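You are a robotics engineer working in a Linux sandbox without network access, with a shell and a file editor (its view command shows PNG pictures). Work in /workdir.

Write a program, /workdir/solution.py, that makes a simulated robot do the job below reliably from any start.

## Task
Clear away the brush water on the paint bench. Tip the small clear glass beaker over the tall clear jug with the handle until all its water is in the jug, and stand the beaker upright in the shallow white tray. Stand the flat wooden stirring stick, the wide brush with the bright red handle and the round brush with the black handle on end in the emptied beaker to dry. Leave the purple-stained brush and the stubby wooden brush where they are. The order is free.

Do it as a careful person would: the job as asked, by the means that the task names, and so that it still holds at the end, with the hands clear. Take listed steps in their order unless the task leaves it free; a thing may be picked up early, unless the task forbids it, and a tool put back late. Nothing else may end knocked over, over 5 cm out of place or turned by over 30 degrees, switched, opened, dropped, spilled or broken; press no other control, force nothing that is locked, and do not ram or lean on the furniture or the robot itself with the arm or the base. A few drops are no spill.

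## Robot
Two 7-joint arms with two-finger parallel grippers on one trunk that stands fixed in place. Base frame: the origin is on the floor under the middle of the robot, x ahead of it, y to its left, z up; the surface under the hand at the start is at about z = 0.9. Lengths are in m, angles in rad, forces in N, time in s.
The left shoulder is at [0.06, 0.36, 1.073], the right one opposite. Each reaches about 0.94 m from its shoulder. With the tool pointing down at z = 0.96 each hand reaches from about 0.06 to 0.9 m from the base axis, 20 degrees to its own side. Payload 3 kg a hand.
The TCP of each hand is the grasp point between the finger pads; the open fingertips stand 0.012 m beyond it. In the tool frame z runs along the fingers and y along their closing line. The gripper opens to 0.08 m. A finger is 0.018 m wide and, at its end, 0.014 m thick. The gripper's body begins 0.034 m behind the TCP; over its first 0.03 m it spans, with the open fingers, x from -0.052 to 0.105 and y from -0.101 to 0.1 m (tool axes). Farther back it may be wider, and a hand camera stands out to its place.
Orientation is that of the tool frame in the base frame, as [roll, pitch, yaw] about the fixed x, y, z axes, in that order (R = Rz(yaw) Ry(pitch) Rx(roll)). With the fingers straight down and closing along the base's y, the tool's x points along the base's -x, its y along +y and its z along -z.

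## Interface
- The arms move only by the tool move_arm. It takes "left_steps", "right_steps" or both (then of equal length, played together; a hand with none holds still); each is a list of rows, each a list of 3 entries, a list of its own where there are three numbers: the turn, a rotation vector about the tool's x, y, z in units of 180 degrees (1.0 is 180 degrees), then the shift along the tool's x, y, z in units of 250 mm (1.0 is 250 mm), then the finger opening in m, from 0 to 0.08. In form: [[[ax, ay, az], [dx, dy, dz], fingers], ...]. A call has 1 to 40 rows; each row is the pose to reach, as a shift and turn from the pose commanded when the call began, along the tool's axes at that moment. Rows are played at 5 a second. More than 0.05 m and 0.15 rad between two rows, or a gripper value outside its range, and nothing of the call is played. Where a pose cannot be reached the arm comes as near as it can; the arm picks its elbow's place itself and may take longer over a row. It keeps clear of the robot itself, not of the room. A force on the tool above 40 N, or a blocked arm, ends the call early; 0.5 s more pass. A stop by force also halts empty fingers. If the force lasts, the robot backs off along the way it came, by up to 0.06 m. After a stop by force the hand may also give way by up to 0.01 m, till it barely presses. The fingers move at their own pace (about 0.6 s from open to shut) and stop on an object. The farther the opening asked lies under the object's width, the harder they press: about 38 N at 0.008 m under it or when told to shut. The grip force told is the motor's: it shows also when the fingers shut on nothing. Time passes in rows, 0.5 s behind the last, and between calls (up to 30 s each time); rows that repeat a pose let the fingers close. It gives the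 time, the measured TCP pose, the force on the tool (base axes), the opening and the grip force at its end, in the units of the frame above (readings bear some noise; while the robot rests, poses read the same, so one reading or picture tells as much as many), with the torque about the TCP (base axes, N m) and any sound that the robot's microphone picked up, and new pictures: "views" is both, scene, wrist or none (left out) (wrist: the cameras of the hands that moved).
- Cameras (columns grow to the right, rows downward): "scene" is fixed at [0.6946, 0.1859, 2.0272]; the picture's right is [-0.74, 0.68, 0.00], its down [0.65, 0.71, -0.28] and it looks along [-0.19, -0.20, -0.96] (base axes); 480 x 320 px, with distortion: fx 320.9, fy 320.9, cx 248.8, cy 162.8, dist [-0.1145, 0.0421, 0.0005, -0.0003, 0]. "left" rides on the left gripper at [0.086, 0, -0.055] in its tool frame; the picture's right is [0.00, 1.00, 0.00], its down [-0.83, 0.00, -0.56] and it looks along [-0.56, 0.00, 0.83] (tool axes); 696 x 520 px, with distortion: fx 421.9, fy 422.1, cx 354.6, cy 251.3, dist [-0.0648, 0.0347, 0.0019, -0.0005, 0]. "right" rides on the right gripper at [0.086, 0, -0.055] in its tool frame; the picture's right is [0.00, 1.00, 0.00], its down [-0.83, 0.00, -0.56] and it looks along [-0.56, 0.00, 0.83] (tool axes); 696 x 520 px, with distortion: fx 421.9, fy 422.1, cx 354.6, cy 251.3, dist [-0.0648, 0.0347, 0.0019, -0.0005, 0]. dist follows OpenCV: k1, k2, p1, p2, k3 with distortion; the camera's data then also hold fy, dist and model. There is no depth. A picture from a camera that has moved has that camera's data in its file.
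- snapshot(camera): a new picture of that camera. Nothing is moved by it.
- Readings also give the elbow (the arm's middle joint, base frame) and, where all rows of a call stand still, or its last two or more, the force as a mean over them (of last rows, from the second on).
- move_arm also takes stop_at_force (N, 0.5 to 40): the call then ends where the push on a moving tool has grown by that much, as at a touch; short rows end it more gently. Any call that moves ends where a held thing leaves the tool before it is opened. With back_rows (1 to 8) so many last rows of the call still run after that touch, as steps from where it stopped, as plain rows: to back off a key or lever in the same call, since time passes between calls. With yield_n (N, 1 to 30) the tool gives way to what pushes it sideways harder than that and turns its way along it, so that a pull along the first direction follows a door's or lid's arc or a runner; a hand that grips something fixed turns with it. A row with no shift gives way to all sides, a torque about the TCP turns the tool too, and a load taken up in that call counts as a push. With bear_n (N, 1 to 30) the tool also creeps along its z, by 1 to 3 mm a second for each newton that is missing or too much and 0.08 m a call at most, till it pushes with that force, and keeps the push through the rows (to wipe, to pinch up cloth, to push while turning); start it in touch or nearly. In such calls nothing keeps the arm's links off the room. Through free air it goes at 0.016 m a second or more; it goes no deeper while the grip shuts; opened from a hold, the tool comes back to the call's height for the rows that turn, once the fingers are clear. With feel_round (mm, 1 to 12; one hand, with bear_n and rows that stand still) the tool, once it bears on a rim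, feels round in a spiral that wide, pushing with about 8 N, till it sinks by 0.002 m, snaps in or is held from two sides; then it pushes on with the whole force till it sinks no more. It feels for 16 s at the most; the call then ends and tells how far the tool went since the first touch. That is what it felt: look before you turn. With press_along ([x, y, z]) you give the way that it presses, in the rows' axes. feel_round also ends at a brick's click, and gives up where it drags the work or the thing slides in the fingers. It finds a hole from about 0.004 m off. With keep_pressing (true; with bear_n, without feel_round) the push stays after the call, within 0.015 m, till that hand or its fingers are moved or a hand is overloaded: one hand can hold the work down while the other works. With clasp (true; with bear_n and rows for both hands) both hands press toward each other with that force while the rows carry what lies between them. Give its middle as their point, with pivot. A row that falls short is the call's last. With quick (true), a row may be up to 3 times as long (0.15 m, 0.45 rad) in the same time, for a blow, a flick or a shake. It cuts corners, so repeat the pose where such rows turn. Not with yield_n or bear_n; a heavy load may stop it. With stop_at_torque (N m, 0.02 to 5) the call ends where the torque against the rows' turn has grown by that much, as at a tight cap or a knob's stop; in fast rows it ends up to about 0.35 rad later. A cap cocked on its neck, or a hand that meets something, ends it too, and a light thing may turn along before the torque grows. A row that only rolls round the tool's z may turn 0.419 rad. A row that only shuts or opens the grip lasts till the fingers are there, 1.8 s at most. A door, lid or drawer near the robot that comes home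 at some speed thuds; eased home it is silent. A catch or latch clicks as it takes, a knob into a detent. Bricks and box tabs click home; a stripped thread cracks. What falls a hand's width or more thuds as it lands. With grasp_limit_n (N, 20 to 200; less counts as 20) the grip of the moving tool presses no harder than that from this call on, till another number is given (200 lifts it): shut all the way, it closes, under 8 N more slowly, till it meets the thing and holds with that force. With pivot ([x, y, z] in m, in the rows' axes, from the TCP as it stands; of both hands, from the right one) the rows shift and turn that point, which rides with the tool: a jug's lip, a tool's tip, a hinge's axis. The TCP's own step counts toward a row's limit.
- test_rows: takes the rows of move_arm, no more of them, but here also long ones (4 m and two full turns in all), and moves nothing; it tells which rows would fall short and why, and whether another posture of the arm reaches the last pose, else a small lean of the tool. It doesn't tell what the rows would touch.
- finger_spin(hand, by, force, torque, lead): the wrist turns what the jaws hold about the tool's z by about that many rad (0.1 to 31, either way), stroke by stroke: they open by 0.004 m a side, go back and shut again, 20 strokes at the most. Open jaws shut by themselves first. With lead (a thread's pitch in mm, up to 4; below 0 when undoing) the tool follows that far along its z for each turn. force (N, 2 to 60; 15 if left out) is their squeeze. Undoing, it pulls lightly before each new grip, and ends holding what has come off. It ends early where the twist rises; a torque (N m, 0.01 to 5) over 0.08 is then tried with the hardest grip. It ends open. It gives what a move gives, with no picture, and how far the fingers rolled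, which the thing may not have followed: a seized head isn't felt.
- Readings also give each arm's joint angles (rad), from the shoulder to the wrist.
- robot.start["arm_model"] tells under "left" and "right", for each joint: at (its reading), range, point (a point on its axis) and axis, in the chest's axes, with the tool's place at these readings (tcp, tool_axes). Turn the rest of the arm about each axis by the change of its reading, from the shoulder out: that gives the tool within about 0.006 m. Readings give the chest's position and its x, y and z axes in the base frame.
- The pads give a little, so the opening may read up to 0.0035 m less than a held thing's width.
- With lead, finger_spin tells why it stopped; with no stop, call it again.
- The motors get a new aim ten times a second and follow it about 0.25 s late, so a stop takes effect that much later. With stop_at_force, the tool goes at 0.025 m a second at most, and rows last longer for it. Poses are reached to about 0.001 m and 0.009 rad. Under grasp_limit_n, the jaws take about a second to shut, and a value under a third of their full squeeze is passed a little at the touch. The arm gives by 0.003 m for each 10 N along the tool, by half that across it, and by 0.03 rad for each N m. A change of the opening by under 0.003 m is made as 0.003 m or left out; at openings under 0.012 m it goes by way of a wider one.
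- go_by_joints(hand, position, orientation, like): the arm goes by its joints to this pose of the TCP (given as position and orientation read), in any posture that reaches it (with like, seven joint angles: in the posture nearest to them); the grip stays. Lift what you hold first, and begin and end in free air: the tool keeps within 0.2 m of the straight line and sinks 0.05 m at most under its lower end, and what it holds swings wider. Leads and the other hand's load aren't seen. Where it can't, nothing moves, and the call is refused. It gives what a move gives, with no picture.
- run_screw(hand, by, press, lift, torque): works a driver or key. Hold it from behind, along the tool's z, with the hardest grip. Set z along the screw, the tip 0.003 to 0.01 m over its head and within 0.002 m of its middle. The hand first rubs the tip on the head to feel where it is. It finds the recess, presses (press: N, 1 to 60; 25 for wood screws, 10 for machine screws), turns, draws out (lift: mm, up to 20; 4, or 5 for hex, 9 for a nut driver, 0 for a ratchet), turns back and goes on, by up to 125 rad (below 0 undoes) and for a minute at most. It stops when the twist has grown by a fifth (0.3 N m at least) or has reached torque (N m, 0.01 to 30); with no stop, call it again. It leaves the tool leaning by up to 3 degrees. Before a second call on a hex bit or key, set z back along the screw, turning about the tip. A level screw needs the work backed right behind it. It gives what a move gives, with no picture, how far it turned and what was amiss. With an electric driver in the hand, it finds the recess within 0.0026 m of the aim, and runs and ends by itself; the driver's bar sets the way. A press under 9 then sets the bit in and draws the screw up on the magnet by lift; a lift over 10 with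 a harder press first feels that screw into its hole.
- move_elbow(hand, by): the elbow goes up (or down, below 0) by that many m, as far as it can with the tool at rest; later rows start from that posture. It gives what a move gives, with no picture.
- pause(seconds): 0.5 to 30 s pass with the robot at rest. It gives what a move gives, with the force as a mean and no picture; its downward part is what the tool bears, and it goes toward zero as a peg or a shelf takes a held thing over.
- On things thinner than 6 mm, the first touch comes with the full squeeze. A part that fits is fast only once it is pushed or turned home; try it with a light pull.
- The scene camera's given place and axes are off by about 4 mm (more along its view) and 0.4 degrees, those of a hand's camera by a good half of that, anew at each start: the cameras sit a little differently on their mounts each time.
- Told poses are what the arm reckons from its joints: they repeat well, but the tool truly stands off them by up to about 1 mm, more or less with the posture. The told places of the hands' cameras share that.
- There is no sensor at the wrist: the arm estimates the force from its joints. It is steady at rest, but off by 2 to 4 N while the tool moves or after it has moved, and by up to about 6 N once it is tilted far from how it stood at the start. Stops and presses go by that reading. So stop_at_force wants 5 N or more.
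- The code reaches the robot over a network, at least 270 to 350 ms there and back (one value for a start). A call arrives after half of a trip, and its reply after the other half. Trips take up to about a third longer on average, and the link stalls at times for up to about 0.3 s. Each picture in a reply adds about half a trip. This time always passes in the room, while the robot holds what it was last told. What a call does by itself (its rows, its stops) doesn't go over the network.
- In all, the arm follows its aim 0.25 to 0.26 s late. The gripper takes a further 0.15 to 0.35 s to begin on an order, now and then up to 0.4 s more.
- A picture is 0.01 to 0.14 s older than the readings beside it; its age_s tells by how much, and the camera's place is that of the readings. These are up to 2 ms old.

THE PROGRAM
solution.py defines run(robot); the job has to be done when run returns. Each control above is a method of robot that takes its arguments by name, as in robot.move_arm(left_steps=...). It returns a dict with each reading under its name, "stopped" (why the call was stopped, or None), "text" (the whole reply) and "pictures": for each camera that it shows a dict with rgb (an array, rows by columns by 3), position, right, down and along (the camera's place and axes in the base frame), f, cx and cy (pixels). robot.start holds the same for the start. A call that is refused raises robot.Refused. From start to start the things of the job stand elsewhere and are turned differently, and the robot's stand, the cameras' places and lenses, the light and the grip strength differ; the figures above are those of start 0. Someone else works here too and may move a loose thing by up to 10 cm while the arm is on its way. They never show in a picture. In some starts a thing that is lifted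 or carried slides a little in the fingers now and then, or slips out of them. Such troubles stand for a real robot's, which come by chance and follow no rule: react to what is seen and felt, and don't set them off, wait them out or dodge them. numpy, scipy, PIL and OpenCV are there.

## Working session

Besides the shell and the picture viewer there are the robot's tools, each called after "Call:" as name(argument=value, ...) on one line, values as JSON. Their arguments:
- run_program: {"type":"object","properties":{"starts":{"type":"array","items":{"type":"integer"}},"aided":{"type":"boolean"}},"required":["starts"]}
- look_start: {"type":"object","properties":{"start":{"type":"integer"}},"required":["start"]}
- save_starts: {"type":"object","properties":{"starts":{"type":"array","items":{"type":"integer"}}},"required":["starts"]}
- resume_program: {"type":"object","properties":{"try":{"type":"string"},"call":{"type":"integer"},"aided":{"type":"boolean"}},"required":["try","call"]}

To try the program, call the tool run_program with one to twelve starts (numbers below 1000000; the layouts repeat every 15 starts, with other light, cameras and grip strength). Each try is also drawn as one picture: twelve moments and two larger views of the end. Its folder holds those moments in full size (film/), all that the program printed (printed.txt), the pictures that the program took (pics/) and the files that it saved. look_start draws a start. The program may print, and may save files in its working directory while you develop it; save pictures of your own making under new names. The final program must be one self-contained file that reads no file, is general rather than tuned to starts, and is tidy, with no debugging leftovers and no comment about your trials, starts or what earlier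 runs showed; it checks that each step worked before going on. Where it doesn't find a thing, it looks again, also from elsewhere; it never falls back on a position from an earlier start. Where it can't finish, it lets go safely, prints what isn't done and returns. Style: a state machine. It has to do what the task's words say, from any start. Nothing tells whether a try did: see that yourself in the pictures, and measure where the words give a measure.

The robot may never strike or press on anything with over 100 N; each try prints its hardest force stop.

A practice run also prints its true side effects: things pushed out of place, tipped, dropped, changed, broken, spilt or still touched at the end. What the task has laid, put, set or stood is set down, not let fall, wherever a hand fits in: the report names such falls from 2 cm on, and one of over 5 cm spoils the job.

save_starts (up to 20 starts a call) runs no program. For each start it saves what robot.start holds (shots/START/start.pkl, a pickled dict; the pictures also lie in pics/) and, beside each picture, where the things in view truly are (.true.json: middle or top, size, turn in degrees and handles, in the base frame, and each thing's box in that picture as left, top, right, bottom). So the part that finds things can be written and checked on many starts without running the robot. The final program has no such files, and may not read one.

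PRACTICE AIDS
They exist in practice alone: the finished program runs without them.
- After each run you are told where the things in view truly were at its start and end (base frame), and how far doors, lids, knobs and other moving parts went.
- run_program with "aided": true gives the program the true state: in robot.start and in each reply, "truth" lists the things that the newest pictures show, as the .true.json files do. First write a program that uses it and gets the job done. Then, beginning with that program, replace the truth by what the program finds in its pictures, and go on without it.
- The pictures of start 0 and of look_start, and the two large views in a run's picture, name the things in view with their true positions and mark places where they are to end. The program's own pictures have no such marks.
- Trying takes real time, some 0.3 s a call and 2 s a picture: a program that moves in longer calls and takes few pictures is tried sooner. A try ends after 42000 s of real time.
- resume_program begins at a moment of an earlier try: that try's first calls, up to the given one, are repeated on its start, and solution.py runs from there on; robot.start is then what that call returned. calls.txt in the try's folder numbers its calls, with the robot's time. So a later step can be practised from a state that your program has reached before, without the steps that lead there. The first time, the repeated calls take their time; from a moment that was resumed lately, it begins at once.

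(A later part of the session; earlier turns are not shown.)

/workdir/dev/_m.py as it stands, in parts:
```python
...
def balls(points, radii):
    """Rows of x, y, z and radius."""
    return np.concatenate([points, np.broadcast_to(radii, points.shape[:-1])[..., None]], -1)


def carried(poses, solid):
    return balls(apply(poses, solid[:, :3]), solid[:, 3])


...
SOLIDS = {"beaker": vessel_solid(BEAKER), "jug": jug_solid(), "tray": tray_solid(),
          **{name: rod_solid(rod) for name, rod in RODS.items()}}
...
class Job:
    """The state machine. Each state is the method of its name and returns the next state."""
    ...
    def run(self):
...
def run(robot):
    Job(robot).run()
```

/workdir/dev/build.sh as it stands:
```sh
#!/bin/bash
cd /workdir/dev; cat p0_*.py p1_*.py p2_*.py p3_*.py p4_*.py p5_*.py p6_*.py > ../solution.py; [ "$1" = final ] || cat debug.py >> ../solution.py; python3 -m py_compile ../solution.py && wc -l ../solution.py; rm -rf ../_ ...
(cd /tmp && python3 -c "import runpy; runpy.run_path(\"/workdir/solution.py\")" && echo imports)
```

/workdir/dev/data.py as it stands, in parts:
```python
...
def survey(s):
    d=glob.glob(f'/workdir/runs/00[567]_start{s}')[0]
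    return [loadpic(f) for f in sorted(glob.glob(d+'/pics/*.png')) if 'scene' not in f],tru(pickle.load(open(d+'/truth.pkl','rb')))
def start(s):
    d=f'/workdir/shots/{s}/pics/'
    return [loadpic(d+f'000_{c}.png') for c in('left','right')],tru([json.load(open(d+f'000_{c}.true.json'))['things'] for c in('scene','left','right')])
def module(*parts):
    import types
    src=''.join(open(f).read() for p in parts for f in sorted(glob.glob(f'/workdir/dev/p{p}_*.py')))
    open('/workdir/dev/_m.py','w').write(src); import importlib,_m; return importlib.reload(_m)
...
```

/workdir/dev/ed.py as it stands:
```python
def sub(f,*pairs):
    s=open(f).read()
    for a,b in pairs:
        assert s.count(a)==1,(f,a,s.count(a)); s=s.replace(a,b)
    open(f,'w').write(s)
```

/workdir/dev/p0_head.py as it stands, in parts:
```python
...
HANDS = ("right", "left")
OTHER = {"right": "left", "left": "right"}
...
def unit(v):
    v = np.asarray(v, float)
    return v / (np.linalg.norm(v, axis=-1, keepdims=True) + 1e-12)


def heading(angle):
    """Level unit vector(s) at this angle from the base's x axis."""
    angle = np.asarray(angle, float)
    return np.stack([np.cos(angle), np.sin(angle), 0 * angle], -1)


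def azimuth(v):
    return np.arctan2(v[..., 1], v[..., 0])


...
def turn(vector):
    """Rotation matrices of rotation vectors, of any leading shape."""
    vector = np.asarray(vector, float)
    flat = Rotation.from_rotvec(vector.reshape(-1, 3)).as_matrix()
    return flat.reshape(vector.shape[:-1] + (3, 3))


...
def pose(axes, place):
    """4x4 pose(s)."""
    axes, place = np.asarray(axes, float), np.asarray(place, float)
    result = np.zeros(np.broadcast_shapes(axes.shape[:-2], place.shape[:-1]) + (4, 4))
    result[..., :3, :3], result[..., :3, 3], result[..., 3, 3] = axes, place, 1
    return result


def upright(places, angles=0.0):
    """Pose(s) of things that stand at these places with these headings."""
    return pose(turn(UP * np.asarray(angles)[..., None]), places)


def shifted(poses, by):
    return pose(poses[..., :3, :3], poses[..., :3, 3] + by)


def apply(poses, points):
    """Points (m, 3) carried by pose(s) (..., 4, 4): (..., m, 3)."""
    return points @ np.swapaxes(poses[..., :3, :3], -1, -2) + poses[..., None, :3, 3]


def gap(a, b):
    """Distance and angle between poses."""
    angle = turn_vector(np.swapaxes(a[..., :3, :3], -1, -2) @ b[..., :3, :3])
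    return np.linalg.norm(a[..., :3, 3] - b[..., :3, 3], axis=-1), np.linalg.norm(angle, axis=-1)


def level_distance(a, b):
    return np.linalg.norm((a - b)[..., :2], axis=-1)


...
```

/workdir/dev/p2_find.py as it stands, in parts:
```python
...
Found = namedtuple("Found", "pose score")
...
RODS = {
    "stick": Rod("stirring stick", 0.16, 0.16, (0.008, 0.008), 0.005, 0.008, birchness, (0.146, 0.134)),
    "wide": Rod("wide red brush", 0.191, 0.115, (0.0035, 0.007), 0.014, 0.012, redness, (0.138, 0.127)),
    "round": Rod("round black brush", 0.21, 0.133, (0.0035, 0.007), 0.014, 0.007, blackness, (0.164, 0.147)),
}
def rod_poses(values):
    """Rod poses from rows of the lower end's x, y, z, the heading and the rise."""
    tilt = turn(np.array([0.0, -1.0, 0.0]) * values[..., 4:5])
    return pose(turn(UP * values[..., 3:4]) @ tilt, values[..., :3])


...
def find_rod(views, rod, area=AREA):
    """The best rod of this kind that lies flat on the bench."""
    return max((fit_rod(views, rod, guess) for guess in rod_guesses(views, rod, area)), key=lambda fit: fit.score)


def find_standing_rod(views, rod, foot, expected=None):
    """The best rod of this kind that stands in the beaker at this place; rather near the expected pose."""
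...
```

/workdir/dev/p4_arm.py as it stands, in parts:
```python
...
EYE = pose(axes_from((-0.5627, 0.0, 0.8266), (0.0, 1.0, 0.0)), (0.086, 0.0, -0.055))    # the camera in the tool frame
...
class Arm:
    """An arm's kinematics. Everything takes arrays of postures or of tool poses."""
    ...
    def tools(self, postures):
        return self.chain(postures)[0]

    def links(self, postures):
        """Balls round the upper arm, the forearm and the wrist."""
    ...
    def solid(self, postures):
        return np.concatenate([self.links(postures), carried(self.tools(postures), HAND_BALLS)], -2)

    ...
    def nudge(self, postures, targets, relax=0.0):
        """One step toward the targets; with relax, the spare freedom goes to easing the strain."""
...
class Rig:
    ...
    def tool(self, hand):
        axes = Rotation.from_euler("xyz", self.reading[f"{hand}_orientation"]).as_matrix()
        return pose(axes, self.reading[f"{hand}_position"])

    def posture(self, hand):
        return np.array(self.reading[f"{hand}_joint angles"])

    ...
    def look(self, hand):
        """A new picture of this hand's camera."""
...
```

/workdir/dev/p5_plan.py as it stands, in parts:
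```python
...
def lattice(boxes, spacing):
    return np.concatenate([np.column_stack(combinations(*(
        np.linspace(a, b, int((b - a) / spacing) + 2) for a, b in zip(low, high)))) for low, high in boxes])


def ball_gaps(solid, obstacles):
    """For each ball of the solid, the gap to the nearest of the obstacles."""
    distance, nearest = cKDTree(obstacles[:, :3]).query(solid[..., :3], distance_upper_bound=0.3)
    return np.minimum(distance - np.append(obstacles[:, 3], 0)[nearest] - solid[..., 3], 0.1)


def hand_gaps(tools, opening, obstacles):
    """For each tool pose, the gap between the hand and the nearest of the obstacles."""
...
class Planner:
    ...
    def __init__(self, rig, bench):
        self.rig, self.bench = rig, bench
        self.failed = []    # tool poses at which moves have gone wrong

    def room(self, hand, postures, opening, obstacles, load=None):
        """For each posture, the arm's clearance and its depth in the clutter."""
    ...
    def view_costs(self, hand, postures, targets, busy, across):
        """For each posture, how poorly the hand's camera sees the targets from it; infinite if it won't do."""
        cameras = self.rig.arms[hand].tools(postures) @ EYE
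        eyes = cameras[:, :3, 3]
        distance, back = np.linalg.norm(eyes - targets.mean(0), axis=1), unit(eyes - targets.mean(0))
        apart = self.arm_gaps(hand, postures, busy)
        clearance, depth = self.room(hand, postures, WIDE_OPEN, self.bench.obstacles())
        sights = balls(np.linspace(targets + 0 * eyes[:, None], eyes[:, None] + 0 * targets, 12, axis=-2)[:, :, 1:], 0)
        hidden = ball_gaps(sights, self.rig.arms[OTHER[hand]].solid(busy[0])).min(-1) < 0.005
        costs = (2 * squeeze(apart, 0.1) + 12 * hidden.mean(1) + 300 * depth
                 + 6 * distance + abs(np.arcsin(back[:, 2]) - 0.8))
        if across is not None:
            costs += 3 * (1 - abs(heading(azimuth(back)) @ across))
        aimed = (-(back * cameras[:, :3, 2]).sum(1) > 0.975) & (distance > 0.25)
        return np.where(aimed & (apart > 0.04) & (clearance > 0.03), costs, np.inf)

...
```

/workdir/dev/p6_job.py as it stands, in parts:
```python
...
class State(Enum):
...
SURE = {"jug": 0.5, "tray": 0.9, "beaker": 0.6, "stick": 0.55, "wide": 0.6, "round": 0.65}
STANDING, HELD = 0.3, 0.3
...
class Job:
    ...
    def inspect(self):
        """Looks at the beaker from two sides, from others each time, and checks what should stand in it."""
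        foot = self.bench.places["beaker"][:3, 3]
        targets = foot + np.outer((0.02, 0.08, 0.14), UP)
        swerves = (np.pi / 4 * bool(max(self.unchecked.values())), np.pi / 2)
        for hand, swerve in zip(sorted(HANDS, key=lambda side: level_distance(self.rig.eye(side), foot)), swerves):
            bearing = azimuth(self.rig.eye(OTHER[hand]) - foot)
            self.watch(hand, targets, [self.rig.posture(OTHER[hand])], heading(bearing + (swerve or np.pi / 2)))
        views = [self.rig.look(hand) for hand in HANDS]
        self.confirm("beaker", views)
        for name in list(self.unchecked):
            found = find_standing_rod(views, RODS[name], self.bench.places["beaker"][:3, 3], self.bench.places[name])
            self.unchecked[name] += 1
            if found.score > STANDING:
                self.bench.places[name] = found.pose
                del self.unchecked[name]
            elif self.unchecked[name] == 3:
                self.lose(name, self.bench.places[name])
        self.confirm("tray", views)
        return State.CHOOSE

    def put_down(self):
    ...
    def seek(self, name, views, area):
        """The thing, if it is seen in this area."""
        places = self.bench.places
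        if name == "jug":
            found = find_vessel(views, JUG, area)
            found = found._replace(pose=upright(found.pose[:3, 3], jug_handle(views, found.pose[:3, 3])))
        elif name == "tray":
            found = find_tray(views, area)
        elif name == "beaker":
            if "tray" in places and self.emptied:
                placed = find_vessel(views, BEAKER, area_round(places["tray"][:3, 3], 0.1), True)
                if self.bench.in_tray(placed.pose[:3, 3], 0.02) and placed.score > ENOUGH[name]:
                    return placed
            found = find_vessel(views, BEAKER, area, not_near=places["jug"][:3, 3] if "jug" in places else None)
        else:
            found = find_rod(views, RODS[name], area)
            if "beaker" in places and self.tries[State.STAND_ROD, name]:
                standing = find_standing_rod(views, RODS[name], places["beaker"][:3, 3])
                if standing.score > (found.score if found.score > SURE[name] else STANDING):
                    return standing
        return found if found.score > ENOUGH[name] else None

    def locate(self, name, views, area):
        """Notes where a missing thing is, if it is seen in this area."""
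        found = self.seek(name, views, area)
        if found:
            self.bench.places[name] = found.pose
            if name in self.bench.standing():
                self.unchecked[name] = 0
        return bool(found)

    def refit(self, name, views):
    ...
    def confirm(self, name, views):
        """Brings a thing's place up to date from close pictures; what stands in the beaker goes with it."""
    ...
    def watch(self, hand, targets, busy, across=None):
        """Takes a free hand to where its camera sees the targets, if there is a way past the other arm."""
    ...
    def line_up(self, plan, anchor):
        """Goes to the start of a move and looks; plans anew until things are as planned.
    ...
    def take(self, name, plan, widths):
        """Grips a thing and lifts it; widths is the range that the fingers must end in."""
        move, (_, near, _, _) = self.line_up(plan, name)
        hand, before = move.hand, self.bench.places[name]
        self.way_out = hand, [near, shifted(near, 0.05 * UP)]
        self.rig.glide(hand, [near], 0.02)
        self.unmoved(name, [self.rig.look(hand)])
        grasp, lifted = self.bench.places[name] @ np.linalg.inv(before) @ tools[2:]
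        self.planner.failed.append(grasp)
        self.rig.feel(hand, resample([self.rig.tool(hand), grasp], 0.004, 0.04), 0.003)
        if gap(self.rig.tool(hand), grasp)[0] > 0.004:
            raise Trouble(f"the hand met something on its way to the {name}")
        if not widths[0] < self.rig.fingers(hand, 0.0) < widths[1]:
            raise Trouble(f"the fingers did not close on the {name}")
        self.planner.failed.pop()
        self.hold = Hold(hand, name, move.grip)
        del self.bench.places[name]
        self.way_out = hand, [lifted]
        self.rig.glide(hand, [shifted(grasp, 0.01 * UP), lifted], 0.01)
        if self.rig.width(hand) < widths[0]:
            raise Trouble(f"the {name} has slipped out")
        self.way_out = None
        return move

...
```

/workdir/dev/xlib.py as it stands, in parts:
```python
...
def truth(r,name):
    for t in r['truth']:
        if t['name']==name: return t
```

```bash
cd /workdir/dev; cat > /tmp/e.py <<'EOF'
import sys; sys.path.insert(0,'/workdir/dev')
from ed import sub
sub('p6_job.py',
('''        swerves = (np.pi / 4 * bool(max(self.unchecked.values())), np.pi / 2)
        for hand, swerve in zip(sorted(HANDS, key=lambda side: level_distance(self.rig.eye(side), foot)), swerves):
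            bearing = azimuth(self.rig.eye(OTHER[hand]) - foot)
            self.watch(hand, targets, [self.rig.posture(OTHER[hand])], heading(bearing + (swerve or np.pi / 2)))
        views = [self.rig.look(hand) for hand in HANDS]
''','''        for hand in sorted(HANDS, key=lambda side: level_distance(self.rig.eye(side), foot)):
            across = heading(azimuth(self.rig.eye(OTHER[hand]) - foot) + np.pi / 2)
            self.watch(hand, targets, [self.rig.posture(OTHER[hand])], across)
        views = [self.rig.look(hand) for hand in HANDS]
'''),
('''        self.confirm("tray", views)
        return State.CHOOSE
''','''        self.planner.blind = self.planner.blind + [view.eye for view in views] if self.unchecked else []
        self.confirm("tray", views)
        return State.CHOOSE
'''),
('''            found = find_rod(views, RODS[name], area)
            if "beaker" in places and self.tries[State.STAND_ROD, name]:
                standing = find_standing_rod(views, RODS[name], places["beaker"][:3, 3])
                if standing.score > (found.score if found.score > SURE[name] else STANDING):
                    return standing
''','''            found = find_rod(views, RODS[name], area)
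'''),
('''        """Notes where a missing thing is, if it is seen in this area."""
        found = self.seek(name, views, area)
        if found:
            self.bench.places[name] = found.pose
            if name in self.bench.standing():
                self.unchecked[name] = 0
        return bool(found)
''','''        """Notes where a missing thing is, if it is seen in this area or, for a rod once held, in the beaker."""
        places, found = self.bench.places, self.seek(name, views, area)
        if self.tries[State.STAND_ROD, name] and "beaker" in places:
            standing = find_standing_rod(views, RODS[name], places["beaker"][:3, 3])
            if standing.score > (found.score if found and found.score > SURE[name] else STANDING):
                found, self.unchecked[name] = standing, 0
        if found:
            places[name] = found.pose
        return bool(found)
'''),
('''        move, (_, near, _, _) = self.line_up(plan, name)
''','''        move, (_, near, *rest) = self.line_up(plan, name)
'''),
('@ np.linalg.inv(before) @ tools[2:]','@ np.linalg.inv(before) @ rest'),
)
sub('p4_arm.py',
('''    def posture(self, hand):''','''    def eye(self, hand):
        return (self.tool(hand) @ EYE)[:3, 3]

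    def posture(self, hand):'''))
sub('p5_plan.py',
('''        self.failed = []    # tool poses at which moves have gone wrong
''','''        self.failed = []    # tool poses at which moves have gone wrong
        self.blind = []     # camera places that did not show what was looked for
'''),
('''        if across is not None:
            costs += 3 * (1 - abs(heading(azimuth(back)) @ across))
''','''        costs += sum(4 * (np.linalg.norm(eyes - eye, axis=1) < 0.15) for eye in self.blind)
        if across is not None:
            costs += 3 * (1 - abs(heading(azimuth(back)) @ across))
'''))
EOF
python3 /tmp/e.py; python3 - <<'EOF'
import json
for s in range(15):
    d={}
    for c in('scene','left','right'):
        for t in json.load(open(f'/workdir/shots/{s}/pics/000_{c}.true.json'))['things']: d[t['name']]=t
    if s==0:
        for t in d.values(): print({k:v for k,v in t.items() if k!='box'})
    print(s,[(n[:8],[round(x,2) for x in (t.get('centre') or t.get('top'))[:2]]) for n,t in d.items() if n not in('glue size beaker','water jug','white paint tray','stirring stick','wide wash brush')])
EOF
```

```text
{'name': 'glue size beaker', 'centre': [0.705, -0.27, 0.945], 'size': [0.08, 0.078, 0.09], 'yaw': 8.0, 'tilt': 0, 'foot_top_z': [0.9, 0.99]}
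{'name': 'water jug', 'centre': [0.742, -0.091, 0.97], 'size': [0.145, 0.101, 0.14], 'yaw': 90.0, 'tilt': 0, 'foot_top_z': [0.9, 1.04], 'handles': [[0.741, -0.026, 0.98]]}
{'name': 'white paint tray', 'top': [0.57, 0.251, 0.903], 'size': [0.18, 0.12], 'yaw': -177.0}
{'name': 'stirring stick', 'centre': [0.563, -0.005, 0.902], 'size': [0.16, 0.016, 0.005], 'yaw': 139.0, 'tilt': 0, 'foot_top_z': [0.9, 0.905]}
{'name': 'size beaker', 'top': [0.705, -0.27, 0.904], 'size': [0.045, 0.045], 'yaw': 8.0}
{'name': 'wide wash brush', 'centre': [0.58, -0.118, 0.907], 'size': [0.19, 0.019, 0.015], 'yaw': 166.0, 'tilt': 0, 'foot_top_z': [0.9, 0.915]}
{'name': 'big round brush', 'centre': [0.508, -0.331, 0.907], 'size': [0.21, 0.014, 0.015], 'yaw': 77.0, 'tilt': 0, 'foot_top_z': [0.9, 0.915]}
{'name': 'paint tray', 'centre': [0.57, 0.251, 0.912], 'size': [0.2, 0.14, 0.025], 'yaw': -177.0, 'tilt': 0, 'foot_top_z': [0.9, 0.925]}
0 [('size bea', [0.7, -0.27]), ('big roun', [0.51, -0.33]), ('paint tr', [0.57, 0.25])]
1 [('size bea', [0.91, -0.3]), ('big roun', [0.58, -0.24])]
2 [('size bea', [0.78, -0.21]), ('big roun', [0.53, -0.24])]
3 [('size bea', [0.88, -0.3]), ('big roun', [0.54, -0.36])]
4 [('size bea', [0.55, -0.21]), ('big roun', [0.55, -0.42])]
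5 [('size bea', [0.68, -0.23]), ('big roun', [0.54, -0.31])]
6 [('size bea', [0.81, -0.3]), ('big roun', [0.61, -0.57])]
7 [('size bea', [0.76, -0.26]), ('big roun', [0.5, -0.44])]
8 [('size bea', [0.71, -0.33]), ('big roun', [0.54, -0.2])]
9 [('size bea', [0.57, -0.21]), ('big roun', [0.54, -0.31]), ('nearly s', [0.61, -0.41]), ('nearly s', [0.61, -0.35])]
10 [('size bea', [0.79, -0.23]), ('big roun', [0.5, -0.36]), ('clogged ', [0.68, -0.56]), ('nearly s', [0.61, -0.36])]
11 [('size bea', [0.86, -0.27]), ('big roun', [0.54, -0.26])]
12 [('size bea', [0.52, -0.28]), ('big roun', [0.54, -0.36])]
13 [('size bea', [0.63, -0.27]), ('big roun', [0.49, -0.3])]
14 [('size bea', [0.67, -0.13]), ('big roun', [0.57, -0.48]), ('paint tr', [0.57, 0.29])]
```

```bash
cd /workdir/dev; python3 - <<'EOF'
import pickle,glob
for s in range(15,30):
    d={}
    for L in pickle.load(open(glob.glob(f'/workdir/runs/00[567]_start{s}')[0]+'/truth.pkl','rb')):
        for t in L: d[t['name']]=t
    print(s%15,[(n,t.get('centre') or t.get('top'),t['size'],t['yaw']) for n,t in d.items() if n not in('glue size beaker','water jug','white paint tray','stirring stick','wide wash brush','size beaker','paint tray','big round brush')])
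EOF
python3 - <<'EOF'
import sys; sys.path.insert(0,'/workdir/dev')
import cv2,numpy as np
ims=[cv2.imread(f'/workdir/shots/{s}/pics/000_scene.png') for s in (0,4,6,7,9,14)]
ims=[cv2.resize(i,None,fx=1.4,fy=1.4,interpolation=cv2.INTER_CUBIC) for i in ims]
cv2.imwrite('/workdir/work/a.png',np.vstack([np.hstack(ims[:3]),np.hstack(ims[3:])]))
EOF
```

```text
Traceback (most recent call last):
  File "<stdin>", line 6, in <module>
KeyError: 'size'
```

View /workdir/work/a.png

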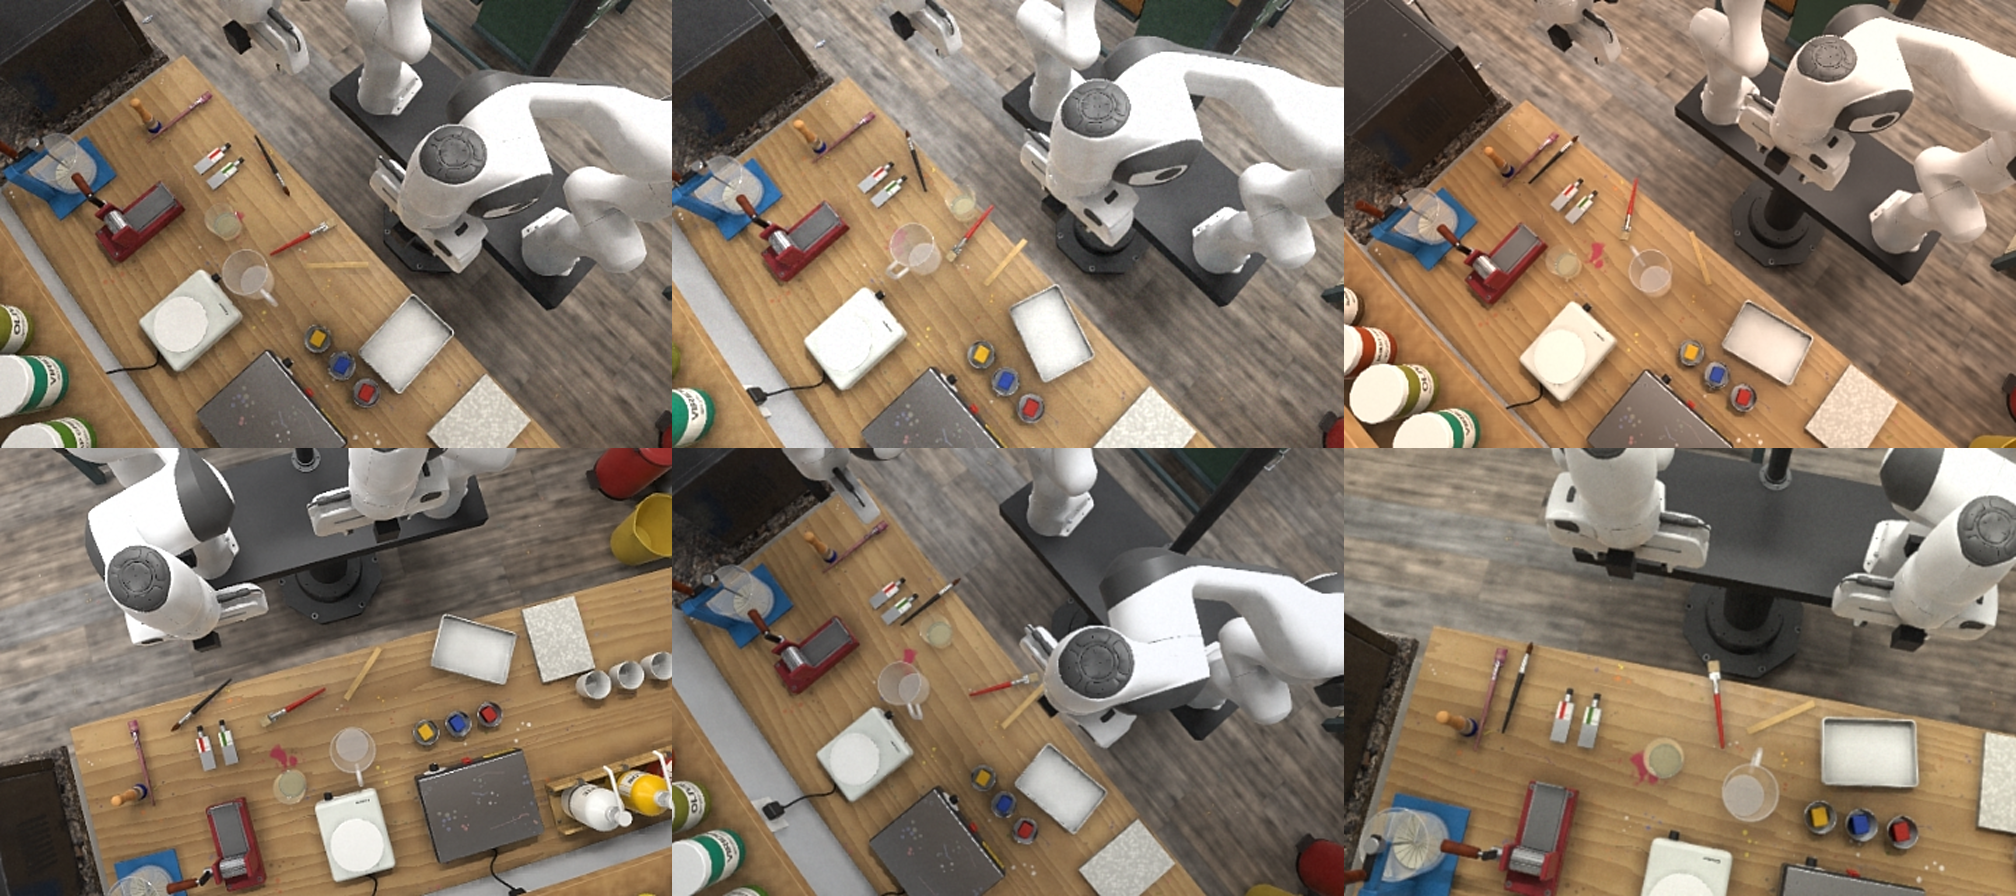

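```bash
cd /workdir/dev; python3 - <<'EOF'
import pickle,glob
for s in range(15,30):
    d={}
    for L in pickle.load(open(glob.glob(f'/workdir/runs/00[567]_start{s}')[0]+'/truth.pkl','rb')):
        for t in L: d[t['name']]=t
    print(s%15,[(n,t.get('centre') or t.get('top'),t.get('size'),t.get('yaw')) for n,t in d.items() if n not in('glue size beaker','water jug','white paint tray','stirring stick','wide wash brush','size beaker','paint tray','big round brush')][:(20 if s in (15,21) else 0)], len(d))
EOF
```

```text
0 [('clogged stencil brush', [0.68, -0.66, 0.97], [0.04, 0.04, 0.14], 180.0), ('nearly spent red tube', [0.612, -0.46, 0.908], [0.034, 0.116, 0.016], -90.0), ('paint-stained brush', [0.61, -0.631, 0.907], [0.23, 0.019, 0.015], -179.0), ('nearly spent green tube', [0.612, -0.4, 0.908], [0.034, 0.116, 0.016], -90.0), ('tube wringer sled', [0.819, -0.44, 0.945], None, None), ('yellow wax tin', [0.72, 0.1, 0.918], [0.064, 0.062, 0.036], 180.0), ('tube wringer crank', [0.91, -0.529, 1.008], None, None), ('blue wax tin', [0.72, 0.185, 0.918], [0.064, 0.062, 0.036], 180.0), ('wax warmer dial', [0.81, 0.095, 0.937], None, None), ('tube wringer roller', [0.91, -0.44, 0.976], None, None), ('red wax tin', [0.72, 0.27, 0.918], [0.064, 0.062, 0.036], 180.0), ('stirrer speed dial', [0.81, -0.18, 0.933], None, None), ('small canvas', [0.58, 0.51, 0.909], [0.15, 0.2, 0.018], -90.0), ('wax warmer switch', [0.815, 0.18, 0.936], None, None), ('paint cup', [0.72, 0.555, 0.93], [0.072, 0.07, 0.06], 180.0)] 23
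1 [] 22
2 [] 22
3 [] 23
4 [] 21
5 [] 21
6 [('nearly spent red tube', [0.662, -0.46, 0.908], [0.034, 0.116, 0.016], -90.0), ('paint-stained brush', [0.66, -0.631, 0.907], [0.23, 0.019, 0.015], -179.0), ('clogged stencil brush', [0.73, -0.66, 0.97], [0.04, 0.04, 0.14], 180.0), ('nearly spent green tube', [0.662, -0.4, 0.908], [0.034, 0.116, 0.016], -90.0), ('yellow wax tin', [0.77, 0.1, 0.918], [0.064, 0.062, 0.036], 180.0), ('tube wringer sled', [0.869, -0.44, 0.945], None, None), ('blue wax tin', [0.77, 0.185, 0.918], [0.064, 0.062, 0.036], 180.0), ('wax warmer dial', [0.86, 0.095, 0.937], None, None), ('red wax tin', [0.77, 0.27, 0.918], [0.064, 0.062, 0.036], 180.0), ('stirrer speed dial', [0.86, -0.18, 0.933], None, None), ('small canvas', [0.63, 0.51, 0.909], [0.15, 0.2, 0.018], -90.0), ('wax warmer switch', [0.865, 0.18, 0.936], None, None)] 20
7 [] 23
8 [] 23
9 [] 21
10 [] 22
11 [] 21
12 [] 22
13 [] 21
14 [] 22
```

```bash
cd /workdir/dev; cat > fake.py <<'EOF'
# kinematic stand-in: perception replaced by a toy world, to exercise planner and state machine
from data import *; import time,sys,pickle,types
from scipy.spatial.transform import Rotation
M=module(0,1,2,3,4,5,6); np.set_printoptions(precision=2,suppress=True,linewidth=200)
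class Refused(Exception): pass
WID={'beaker':.0048,'stick':.0148,'wide':.0184,'round':.013}
def settle(p,foot):
    u=M.heading(M.azimuth(p[:3,0])); side=np.cross(M.UP,u); tip=p[:3,3]-foot; a=np.clip(tip@side,-.02,.02)
    tip=side*a-u*np.sqrt(max(.027**2-a*a,0))+M.UP*.006; top=side*a*.7+u*np.sqrt(.031**2-a*a*.49)+M.UP*.09; d=M.unit(top-tip)
    return M.rod_poses(np.r_[foot+tip,M.azimuth(d),np.arcsin(d[2])])
def bystanders(s):
    d={}
    for L in pickle.load(open(glob.glob(f'/workdir/runs/00[567]_start{s+15}')[0]+'/truth.pkl','rb')):
        for t in L: d[t['name']]=t
    dx=d['clogged stencil brush']['centre'][0]-.68; o={}
    for n,t in d.items():
        if 'centre' in t and 'size' in t and n not in('glue size beaker','water jug','stirring stick','wide wash brush','paint tray','big round brush'):
            h=np.array(t['size'])/2; o[n]=M.balls(M.apply(M.upright(t['centre'],np.radians(t['yaw'])),M.lattice([(-h,h)],.012)),0.)
    o['wringer']=M.balls(M.lattice([((.77,-.485,.9),(.97,-.395,.95)),((.88,-.49,.95),(.94,-.39,1.0)),((.9,-.6,.99),(.92,-.49,1.02))],.015)+(dx,0,0),0.)
    return o
class Robot:
    Refused=Refused
    def __init__(s,st,W,events):
        s.start=st; s.A={h:M.Arm(st,h) for h in M.HANDS}; s.q={h:np.array(st[h+'_joint angles']) for h in M.HANDS}; s.w=dict.fromkeys(M.HANDS,.08); s.t=0; s.n=0
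        s.W=W; s.held=None; s.trail=[]; s.events=events; s.cpu=time.process_time(); s.spent=0; s.mark=None
    def rd(s,stop=None):
        s.n+=1; s.t+=.85; o={'stopped':stop,'time':s.t}
        for h in M.HANDS:
            T=s.A[h].tools(s.q[h]); o[h+'_position']=T[:3,3]; o[h+'_orientation']=Rotation.from_matrix(T[:3,:3]).as_euler('xyz'); o[h+'_joint angles']=s.q[h]
            o[h+'_gripper_width']=WID[s.held[1]] if s.held and s.held[0]==h else s.w[h]
        s.cpu=time.process_time(); return o
    def tick(s): d=time.process_time()-s.cpu; s.t+=d; s.spent+=d
    def drop(s):
        n=s.held[1]; P=s.W[n]; s.held=None; B=s.W['beaker'][:3,3]
        if n=='beaker': s.W[n]=M.upright(np.r_[P[:2,3],.904 if M.level_distance(P[:3,3],s.W['tray'][:3,3])<.06 else .9])
        elif P[2,0]>.6 and M.level_distance(P[:3,3],B)<.035: s.W[n]=settle(P,B)
        else: s.W[n]=M.upright(np.r_[P[:2,3],.9+M.RODS[n].thickness/2],M.azimuth(P[:3,0]))
    def at(s,h,q):
        s.q[h]=q; T=s.A[h].tools(q); s.trail.append((h,q.copy(),s.q[M.OTHER[h]].copy(),WID[s.held[1]] if s.held and s.held[0]==h else s.w[h],s.held and s.held[0]==h and (s.held[1],T@s.held[2])))
        if s.held and s.held[0]==h: s.W[s.held[1]]=T@s.held[2]
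        for e in list(s.events):
            kind,n,a=e[:3]
            if kind=='move' and not(s.held and s.held[1]==n) and np.linalg.norm(M.carried(s.W[n],M.SOLIDS[n])[:,:3]-T[:3,3],axis=1).min()<a:
                s.W[n]=M.shifted(s.W[n],np.array([*e[3],0])); s.events.remove(e)
            if kind=='slip' and s.held and s.held[1]==n and s.W[n][2,3]>.9+a:
                s.drop(); s.events.remove(e); return 'the held thing left the tool'
    def move_arm(s,stop_at_force=None,**k):
        s.tick(); (key,rows),=k.items(); h=key[:-6]; A=s.A[h]; T0=A.tools(s.q[h]); assert 0<len(rows)<=40; last=T0
        for t,d,w in rows:
            T=T0@M.pose(M.turn(np.array(t)*np.pi),np.array(d)*.25); g=M.gap(last,T); assert g[0]<.05 and g[1]<.15,g; last=T; q=s.q[h]
            for _ in range(3): q=np.clip(A.nudge(q,T),A.low-.08,A.high+.08)
            if w==0 and s.w[h]>0:
                for n in WID:
                    if np.linalg.norm(M.carried(s.W[n],M.SOLIDS[n])[:,:3]-T[:3,3],axis=1).min()<.014 and not(n in M.RODS and s.W[n][2,0]>.6): s.held=(h,n,np.linalg.inv(T)@s.W[n])
            if w>0 and s.held and s.held[0]==h: s.drop()
            s.w[h]=w; s.t+=.2; stop=s.at(h,q)
            if stop: return s.rd(stop)
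            if stop_at_force and s.held and s.held[0]==h and s.W[s.held[1]][2,3]<(.9075 if s.W[s.held[1]][2,0]>.6 else .9 ): return s.rd('force')
        return s.rd()
    def go_by_joints(s,hand,position,orientation,like):
        s.tick(); s.t+=.8+1.2*abs(np.array(like)-s.q[hand]).max()
        for q in np.linspace(s.q[hand],like,16)[1:]:
            stop=s.at(hand,q)
            if stop: return s.rd(stop)
        return s.rd()
    def pause(s,seconds): s.tick(); s.t+=seconds; return s.rd()
def world(s):
    P,T=survey(s+15); V=views(M,P)
    W={'beaker':M.upright(np.r_[T['beaker'],.9]),'jug':M.upright(np.r_[T['jug'],.9],T['handle']),'tray':M.upright(np.r_[T['tray'][0],.9],T['tray'][1])}
    for k,r in M.RODS.items(): W[k]=M.upright(np.r_[T[k][0],.9+r.thickness/2]-M.heading(T[k][1])*r.length/2,T[k][1])
    return W,V
def play(s,events=(),jig=None):
    W,V=world(s); R=Robot(pickle.load(open(f'/workdir/shots/{s}/start.pkl','rb')),W,list(events)); J=M.Job(R); log=[]; cpu={}
    if jig: jig(W)
    carve=J.bench.carve; J.bench.carve=lambda v:carve(V)
    def look(h): R.t+=.9; return types.SimpleNamespace(eye=J.rig.eye(h))
    J.rig.look=look
    lying=lambda n:not(R.held and R.held[1]==n) and W[n][2,0]<.6
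    def same(n):
        P=W[n]; L=J.bench.places.get(n)
        return P@M.upright((.16,0,0),np.pi) if n=='stick' and L is not None and P[:3,0]@L[:3,0]<0 else P
    J.refit=lambda n,v:M.Found(same(n),.95) if lying(n) and M.gap(same(n),J.bench.places[n])[0]<.02 else M.Found(J.bench.places[n],.1)
    J.seek=lambda n,v,a:M.Found(W[n],.9) if lying(n) and any(M.level_distance(x.eye,W[n][:3,3])<1.2*(x.eye[2]-.9)+.1 for x in v) else None
    M.find_standing_rod=lambda v,rod,f,e=None:(lambda n:M.Found(W[n],.7 if W[n][2,0]>.6 else .1))([k for k in M.RODS if M.RODS[k] is rod][0])
    M.fit_held=lambda v,n,t,g,e:M.Found(W[n],.5)
    for f in ('take_beaker','pour','place_beaker','put_down','stand_rod','take_rod','viewpoints','route'):
        def w(*a,f=f,o=getattr(J.planner,f)):
            t=time.process_time(); m=o(*a); cpu[f]=cpu.get(f,0)+time.process_time()-t
            if f=='viewpoints': log.append('v' if len(m)>1 else '=')
            elif f!='route': log.append(f"{f[:6] if f!='take_rod' else a[0]}:{m.hand[0]}{m.cost:.1f}"+(' RELAY' if m.relay else ''))
            return m
        setattr(J.planner,f,w)
    for f in ('survey','search'):
        setattr(J,f,lambda f=f,o=getattr(J,f):(log.append(f.upper()),o())[1])
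    M.print=lambda t:log.append('<'+t+'>'); R.cpu=time.process_time(); J.run()
    near={}
    for h in M.HANDS:
        tr=[x for x in R.trail if x[0]==h]; Q=np.array([x[1] for x in tr]); T=R.A[h].tools(Q); ws=np.array([x[3] for x in tr]); L=R.A[h].links(Q)[:,3:]
        loads=[M.carried(x[4][1],M.SOLIDS[x[4][0]]) for x in tr if x[4]]
        for n,o in bystanders(s).items():
            g=min(min(M.hand_gaps(T[ws==w],w,o).min() for w in set(ws)),M.ball_gaps(L,o).min(),M.ball_gaps(np.concatenate(loads),o).min() if loads else 1)
            if g<.02: near[n[-12:]]=min(round(g*1000),near.get(n[-12:],99))
        O=R.A[M.OTHER[h]].solid(np.array([x[2] for x in tr])); S=R.A[h].solid(Q)
        near['arms']=min(near.get('arms',999),round(1000*(np.linalg.norm(S[:,:,None,:3]-O[:,None,:,:3],axis=-1)-S[:,:,None,3]-O[:,None,:,3]).min()))
    print(s,events,' '.join(log),f'|| robot {R.t:.0f} cpu {R.spent:.0f}',{k:round(v) for k,v in cpu.items() if v>1},near,flush=True)
if __name__=='__main__':
    for s in eval(sys.argv[1]): play(s,eval(sys.argv[2]) if len(sys.argv)>2 else ())
EOF
export OMP_NUM_THREADS=1; python3 fake.py '[0]' & (sleep 2; python3 fake.py '[6]'); wait
```

```text
0 () SURVEY take_b:r4.7 pour:r2.6 v place_:r0.8 v stick:l1.0 stand_:l0.6 v v = wide:r2.6 stand_:r2.0 v v = round:r1.9 stand_:r1.7 = v = <The job is done.> || robot 267 cpu 12 {'take_beaker': 1, 'viewpoints': 3, 'take_rod': 5, 'stand_rod': 1} {'arms': 40}
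6 () SURVEY take_b:r4.5 pour:r1.1 v place_:r1.4 v stick:l2.3 stand_:l0.9 v v = wide:r12.6 RELAY put_do:r2.1 wide:r2.8 stand_:r2.0 v v = round:r3.5 stand_:r2.4 = v = <The job is done.> || robot 308 cpu 11 {'take_beaker': 2, 'viewpoints': 3, 'take_rod': 3, 'stand_rod': 1} {'tained brush': 11, 'arms': 32}
```

```bash
cd /workdir/dev; export OMP_NUM_THREADS=1; python3 fake.py '[1,2,3,4,5,7]' > /tmp/f1.txt 2>&1 & (sleep 3; python3 fake.py 'range(8,15)' > /tmp/f2.txt 2>&1); wait; cat /tmp/f1.txt /tmp/f2.txt
```

```text
1 () SURVEY take_b:r9.1 pour:r1.5 v place_:r5.5 v stick:l1.3 stand_:l0.7 v v = wide:l3.6 stand_:l2.5 v v = round:r5.0 stand_:r3.7 v v = <The job is done.> || robot 296 cpu 13 {'viewpoints': 4, 'take_rod': 6, 'stand_rod': 1} {'arms': 48}
2 () SURVEY take_b:r7.0 pour:r2.9 v place_:r2.6 v stick:l1.3 stand_:l0.7 v <STAND_ROD: there is no clear way to the beaker> <STAND_ROD: there is no clear way to the beaker> <STAND_ROD: there is no clear way to the beaker> put_do:l0.9 stick:l0.9 stand_:l0.7 v <STAND_ROD: there is no clear way to the beaker> <STAND_ROD: there is no clear way to the beaker> <STAND_ROD: there is no clear way to the beaker> put_do:l0.9 stick:l0.9 stand_:l0.7 v <STAND_ROD: there is no clear way to the beaker> <STAND_ROD: there is no clear way to the beaker> <STAND_ROD: there is no clear way to the beaker> put_do:l0.9 wide:l2.5 stand_:l1.4 v v = round:l2.1 stand_:l1.7 v v = stick:r10.7 stand_:r10.2 v v = <The job is done.> || robot 454 cpu 34 {'take_beaker': 1, 'viewpoints': 5, 'take_rod': 13, 'stand_rod': 3} {'arms': 47}
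3 () SURVEY take_b:r4.3 pour:r2.2 v place_:r0.8 v stick:l1.0 stand_:l0.6 v <STAND_ROD: there is no clear way to the beaker> <STAND_ROD: there is no clear way to the beaker> <STAND_ROD: there is no clear way to the beaker> put_do:l0.3 stick:l0.7 stand_:l0.6 v <STAND_ROD: there is no clear way to the beaker> <STAND_ROD: there is no clear way to the beaker> <STAND_ROD: there is no clear way to the beaker> put_do:l0.3 stick:l0.7 stand_:l0.6 v <STAND_ROD: there is no clear way to the beaker> <STAND_ROD: there is no clear way to the beaker> <STAND_ROD: there is no clear way to the beaker> put_do:l0.3 wide:r1.6 stand_:r1.0 v v = round:l3.1 stand_:l1.6 v v = stick:l3.9 stand_:l3.4 v <STAND_ROD: there is no clear way to the beaker> <STAND_ROD: there is no clear way to the beaker> <STAND_ROD: there is no clear way to the beaker> put_do:l0.3 stick:l3.5 stand_:l3.4 v <STAND_ROD: there is no clear way to the beaker> <STAND_ROD: there is no clear way to the beaker> <STAND_ROD: there is no clear way to the beaker> put_do:l0.3 stick:l3.5 stand_:l3.4 v <STAND_ROD: there is no clear way to the beaker> <STAND_ROD: there is no clear way to the beaker> <STAND_ROD: there is no clear way to the beaker> put_do:l0.3 <Not done: the stirring stick is not seen to stand in the beaker> || robot 564 cpu 48 {'route': 1, 'take_beaker': 1, 'viewpoints': 5, 'take_rod': 14, 'stand_rod': 4} {'arms': 37, 't green tube': 17, 'llow wax tin': 8, 'blue wax tin': 12}
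4 () SURVEY take_b:r5.0 pour:r2.9 v place_:r0.9 v stick:l1.0 stand_:l0.6 v v = wide:l13.2 RELAY put_do:l0.8 wide:r5.8 stand_:r4.1 v v = round:r2.4 stand_:r1.9 v v = <The job is done.> || robot 322 cpu 13 {'take_beaker': 2, 'viewpoints': 4, 'take_rod': 5, 'stand_rod': 1} {'arms': 55}
5 () SURVEY take_b:l5.6 pour:l2.4 v place_:l1.5 v stick:l1.2 stand_:l0.7 v v = wide:r4.3 stand_:r2.4 v v = round:l3.5 stand_:l2.3 v v = <The job is done.> || robot 301 cpu 18 {'take_beaker': 3, 'viewpoints': 4, 'take_rod': 7, 'stand_rod': 2} {'arms': 33, 't green tube': 17}
7 () SURVEY take_b:r4.2 pour:r1.3 v place_:r1.1 v stick:l1.1 stand_:l0.7 v <STAND_ROD: there is no clear way to the beaker> <STAND_ROD: there is no clear way to the beaker> <STAND_ROD: there is no clear way to the beaker> put_do:l0.3 stick:l0.8 stand_:l0.7 v <STAND_ROD: there is no clear way to the beaker> <STAND_ROD: there is no clear way to the beaker> <STAND_ROD: there is no clear way to the beaker> put_do:l0.3 stick:l0.8 stand_:l0.7 v <STAND_ROD: there is no clear way to the beaker> <STAND_ROD: there is no clear way to the beaker> <STAND_ROD: there is no clear way to the beaker> put_do:l0.3 wide:r1.7 stand_:r1.1 v v = round:r2.0 stand_:r1.7 v v = stick:l5.6 stand_:l5.3 v <STAND_ROD: there is no clear way to the beaker> <STAND_ROD: there is no clear way to the beaker> <STAND_ROD: there is no clear way to the beaker> put_do:l0.3 stick:l5.4 stand_:l5.3 v <STAND_ROD: there is no clear way to the beaker> <STAND_ROD: there is no clear way to the beaker> <STAND_ROD: there is no clear way to the beaker> put_do:l0.3 stick:l5.4 stand_:l5.3 v <STAND_ROD: there is no clear way to the beaker> <STAND_ROD: there is no clear way to the beaker> <STAND_ROD: there is no clear way to the beaker> put_do:l0.3 <Not done: the stirring stick is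 not seen to stand in the beaker> || robot 520 cpu 50 {'route': 1, 'take_beaker': 2, 'viewpoints': 6, 'take_rod': 14, 'stand_rod': 4, 'put_down': 1} {'ent red tube': 0, 'arms': 32, 'llow wax tin': 8, 'blue wax tin': 12}
8 () SURVEY take_b:r4.6 pour:r2.7 v place_:r0.7 v stick:l0.9 stand_:l0.6 v v = wide:r3.5 stand_:r2.2 v v = round:l3.4 stand_:l2.0 v v = <The job is done.> || robot 283 cpu 17 {'take_beaker': 1, 'viewpoints': 4, 'take_rod': 9, 'stand_rod': 1} {'arms': 25}
9 () SURVEY take_b:r6.3 pour:r3.1 v place_:r2.1 v stick:l1.0 stand_:l0.7 v <STAND_ROD: there is no clear way to the beaker> <STAND_ROD: there is no clear way to the beaker> <STAND_ROD: there is no clear way to the beaker> put_do:l0.3 stick:l0.8 stand_:l0.6 = <STAND_ROD: there is no clear way to the beaker> <STAND_ROD: there is no clear way to the beaker> <STAND_ROD: there is no clear way to the beaker> put_do:l0.3 stick:l0.8 stand_:l0.6 = <STAND_ROD: there is no clear way to the beaker> <STAND_ROD: there is no clear way to the beaker> <STAND_ROD: there is no clear way to the beaker> put_do:l0.3 wide:r1.9 stand_:r1.3 v v = round:l2.2 stand_:l1.7 v v = stick:l10.7 stand_:l10.5 v <STAND_ROD: there is no clear way to the beaker> <STAND_ROD: there is no clear way to the beaker> <STAND_ROD: there is no clear way to the beaker> put_do:l0.4 stick:r10.5 stand_:r10.2 v v = <The job is done.> || robot 471 cpu 36 {'take_beaker': 2, 'viewpoints': 5, 'take_rod': 12, 'stand_rod': 3} {'arms': 34, 't green tube': 17, 'llow wax tin': 12, 'blue wax tin': 20}
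10 () SURVEY take_b:r6.7 pour:r3.1 v place_:r2.1 v stick:l1.0 stand_:l0.7 v v = wide:l8.9 stand_:l2.5 v v = round:r2.1 stand_:r1.7 v v = <The job is done.> || robot 276 cpu 14 {'take_beaker': 2, 'viewpoints': 5, 'take_rod': 4, 'stand_rod': 2} {'ent red tube': 18, 't green tube': 0, 'arms': 32}
11 () SURVEY take_b:r3.9 pour:r1.0 v place_:r0.9 v stick:l1.3 stand_:l0.7 v v = wide:r2.7 stand_:r2.0 v v = round:r1.8 stand_:r1.7 = v = <The job is done.> || robot 279 cpu 13 {'take_beaker': 2, 'viewpoints': 3, 'take_rod': 5, 'stand_rod': 1} {'arms': 31}
12 () SURVEY take_b:l4.4 pour:l1.5 v place_:l1.2 v stick:l4.8 stand_:l0.7 v v = wide:r3.1 stand_:r2.4 v v = round:l4.0 stand_:l2.3 v v = <The job is done.> || robot 292 cpu 19 {'take_beaker': 4, 'viewpoints': 4, 'take_rod': 8, 'stand_rod': 1} {'arms': 45, 't green tube': 17}
13 () SURVEY take_b:r4.8 pour:r2.8 v place_:r0.9 v stick:l1.4 stand_:l0.8 v <STAND_ROD: there is no clear way to the beaker> <STAND_ROD: there is no clear way to the beaker> <STAND_ROD: there is no clear way to the beaker> put_do:l0.7 stick:l0.8 stand_:l0.7 v <STAND_ROD: there is no clear way to the beaker> <STAND_ROD: there is no clear way to the beaker> <STAND_ROD: there is no clear way to the beaker> put_do:l0.7 stick:l0.8 stand_:l0.7 v <STAND_ROD: there is no clear way to the beaker> <STAND_ROD: there is no clear way to the beaker> <STAND_ROD: there is no clear way to the beaker> put_do:l0.7 wide:r1.8 stand_:r1.0 v v = round:r1.9 stand_:r1.6 = v = stick:l3.9 stand_:l3.6 v <STAND_ROD: there is no clear way to the beaker> <STAND_ROD: there is no clear way to the beaker> <STAND_ROD: there is no clear way to the beaker> put_do:l0.8 stick:l3.8 stand_:l3.6 v <STAND_ROD: there is no clear way to the beaker> <STAND_ROD: there is no clear way to the beaker> <STAND_ROD: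 there is no clear way to the beaker> put_do:l0.8 stick:l3.8 stand_:l3.6 v <STAND_ROD: there is no clear way to the beaker> <STAND_ROD: there is no clear way to the beaker> <STAND_ROD: there is no clear way to the beaker> put_do:l0.8 <Not done: the stirring stick is not seen to stand in the beaker> || robot 522 cpu 51 {'route': 1, 'take_beaker': 3, 'viewpoints': 5, 'take_rod': 15, 'stand_rod': 4, 'put_down': 1} {'arms': 43}
14 () SURVEY take_b:l5.1 pour:l1.2 v place_:l1.8 v stick:r13.0 RELAY put_do:r0.3 stick:r1.5 stand_:r1.3 v v = wide:r3.1 stand_:r2.6 = v = round:r3.8 stand_:r2.4 = v = <The job is done.> || robot 301 cpu 16 {'take_beaker': 3, 'viewpoints': 3, 'take_rod': 7, 'stand_rod': 1} {'tained brush': 12, 'arms': 43}
```

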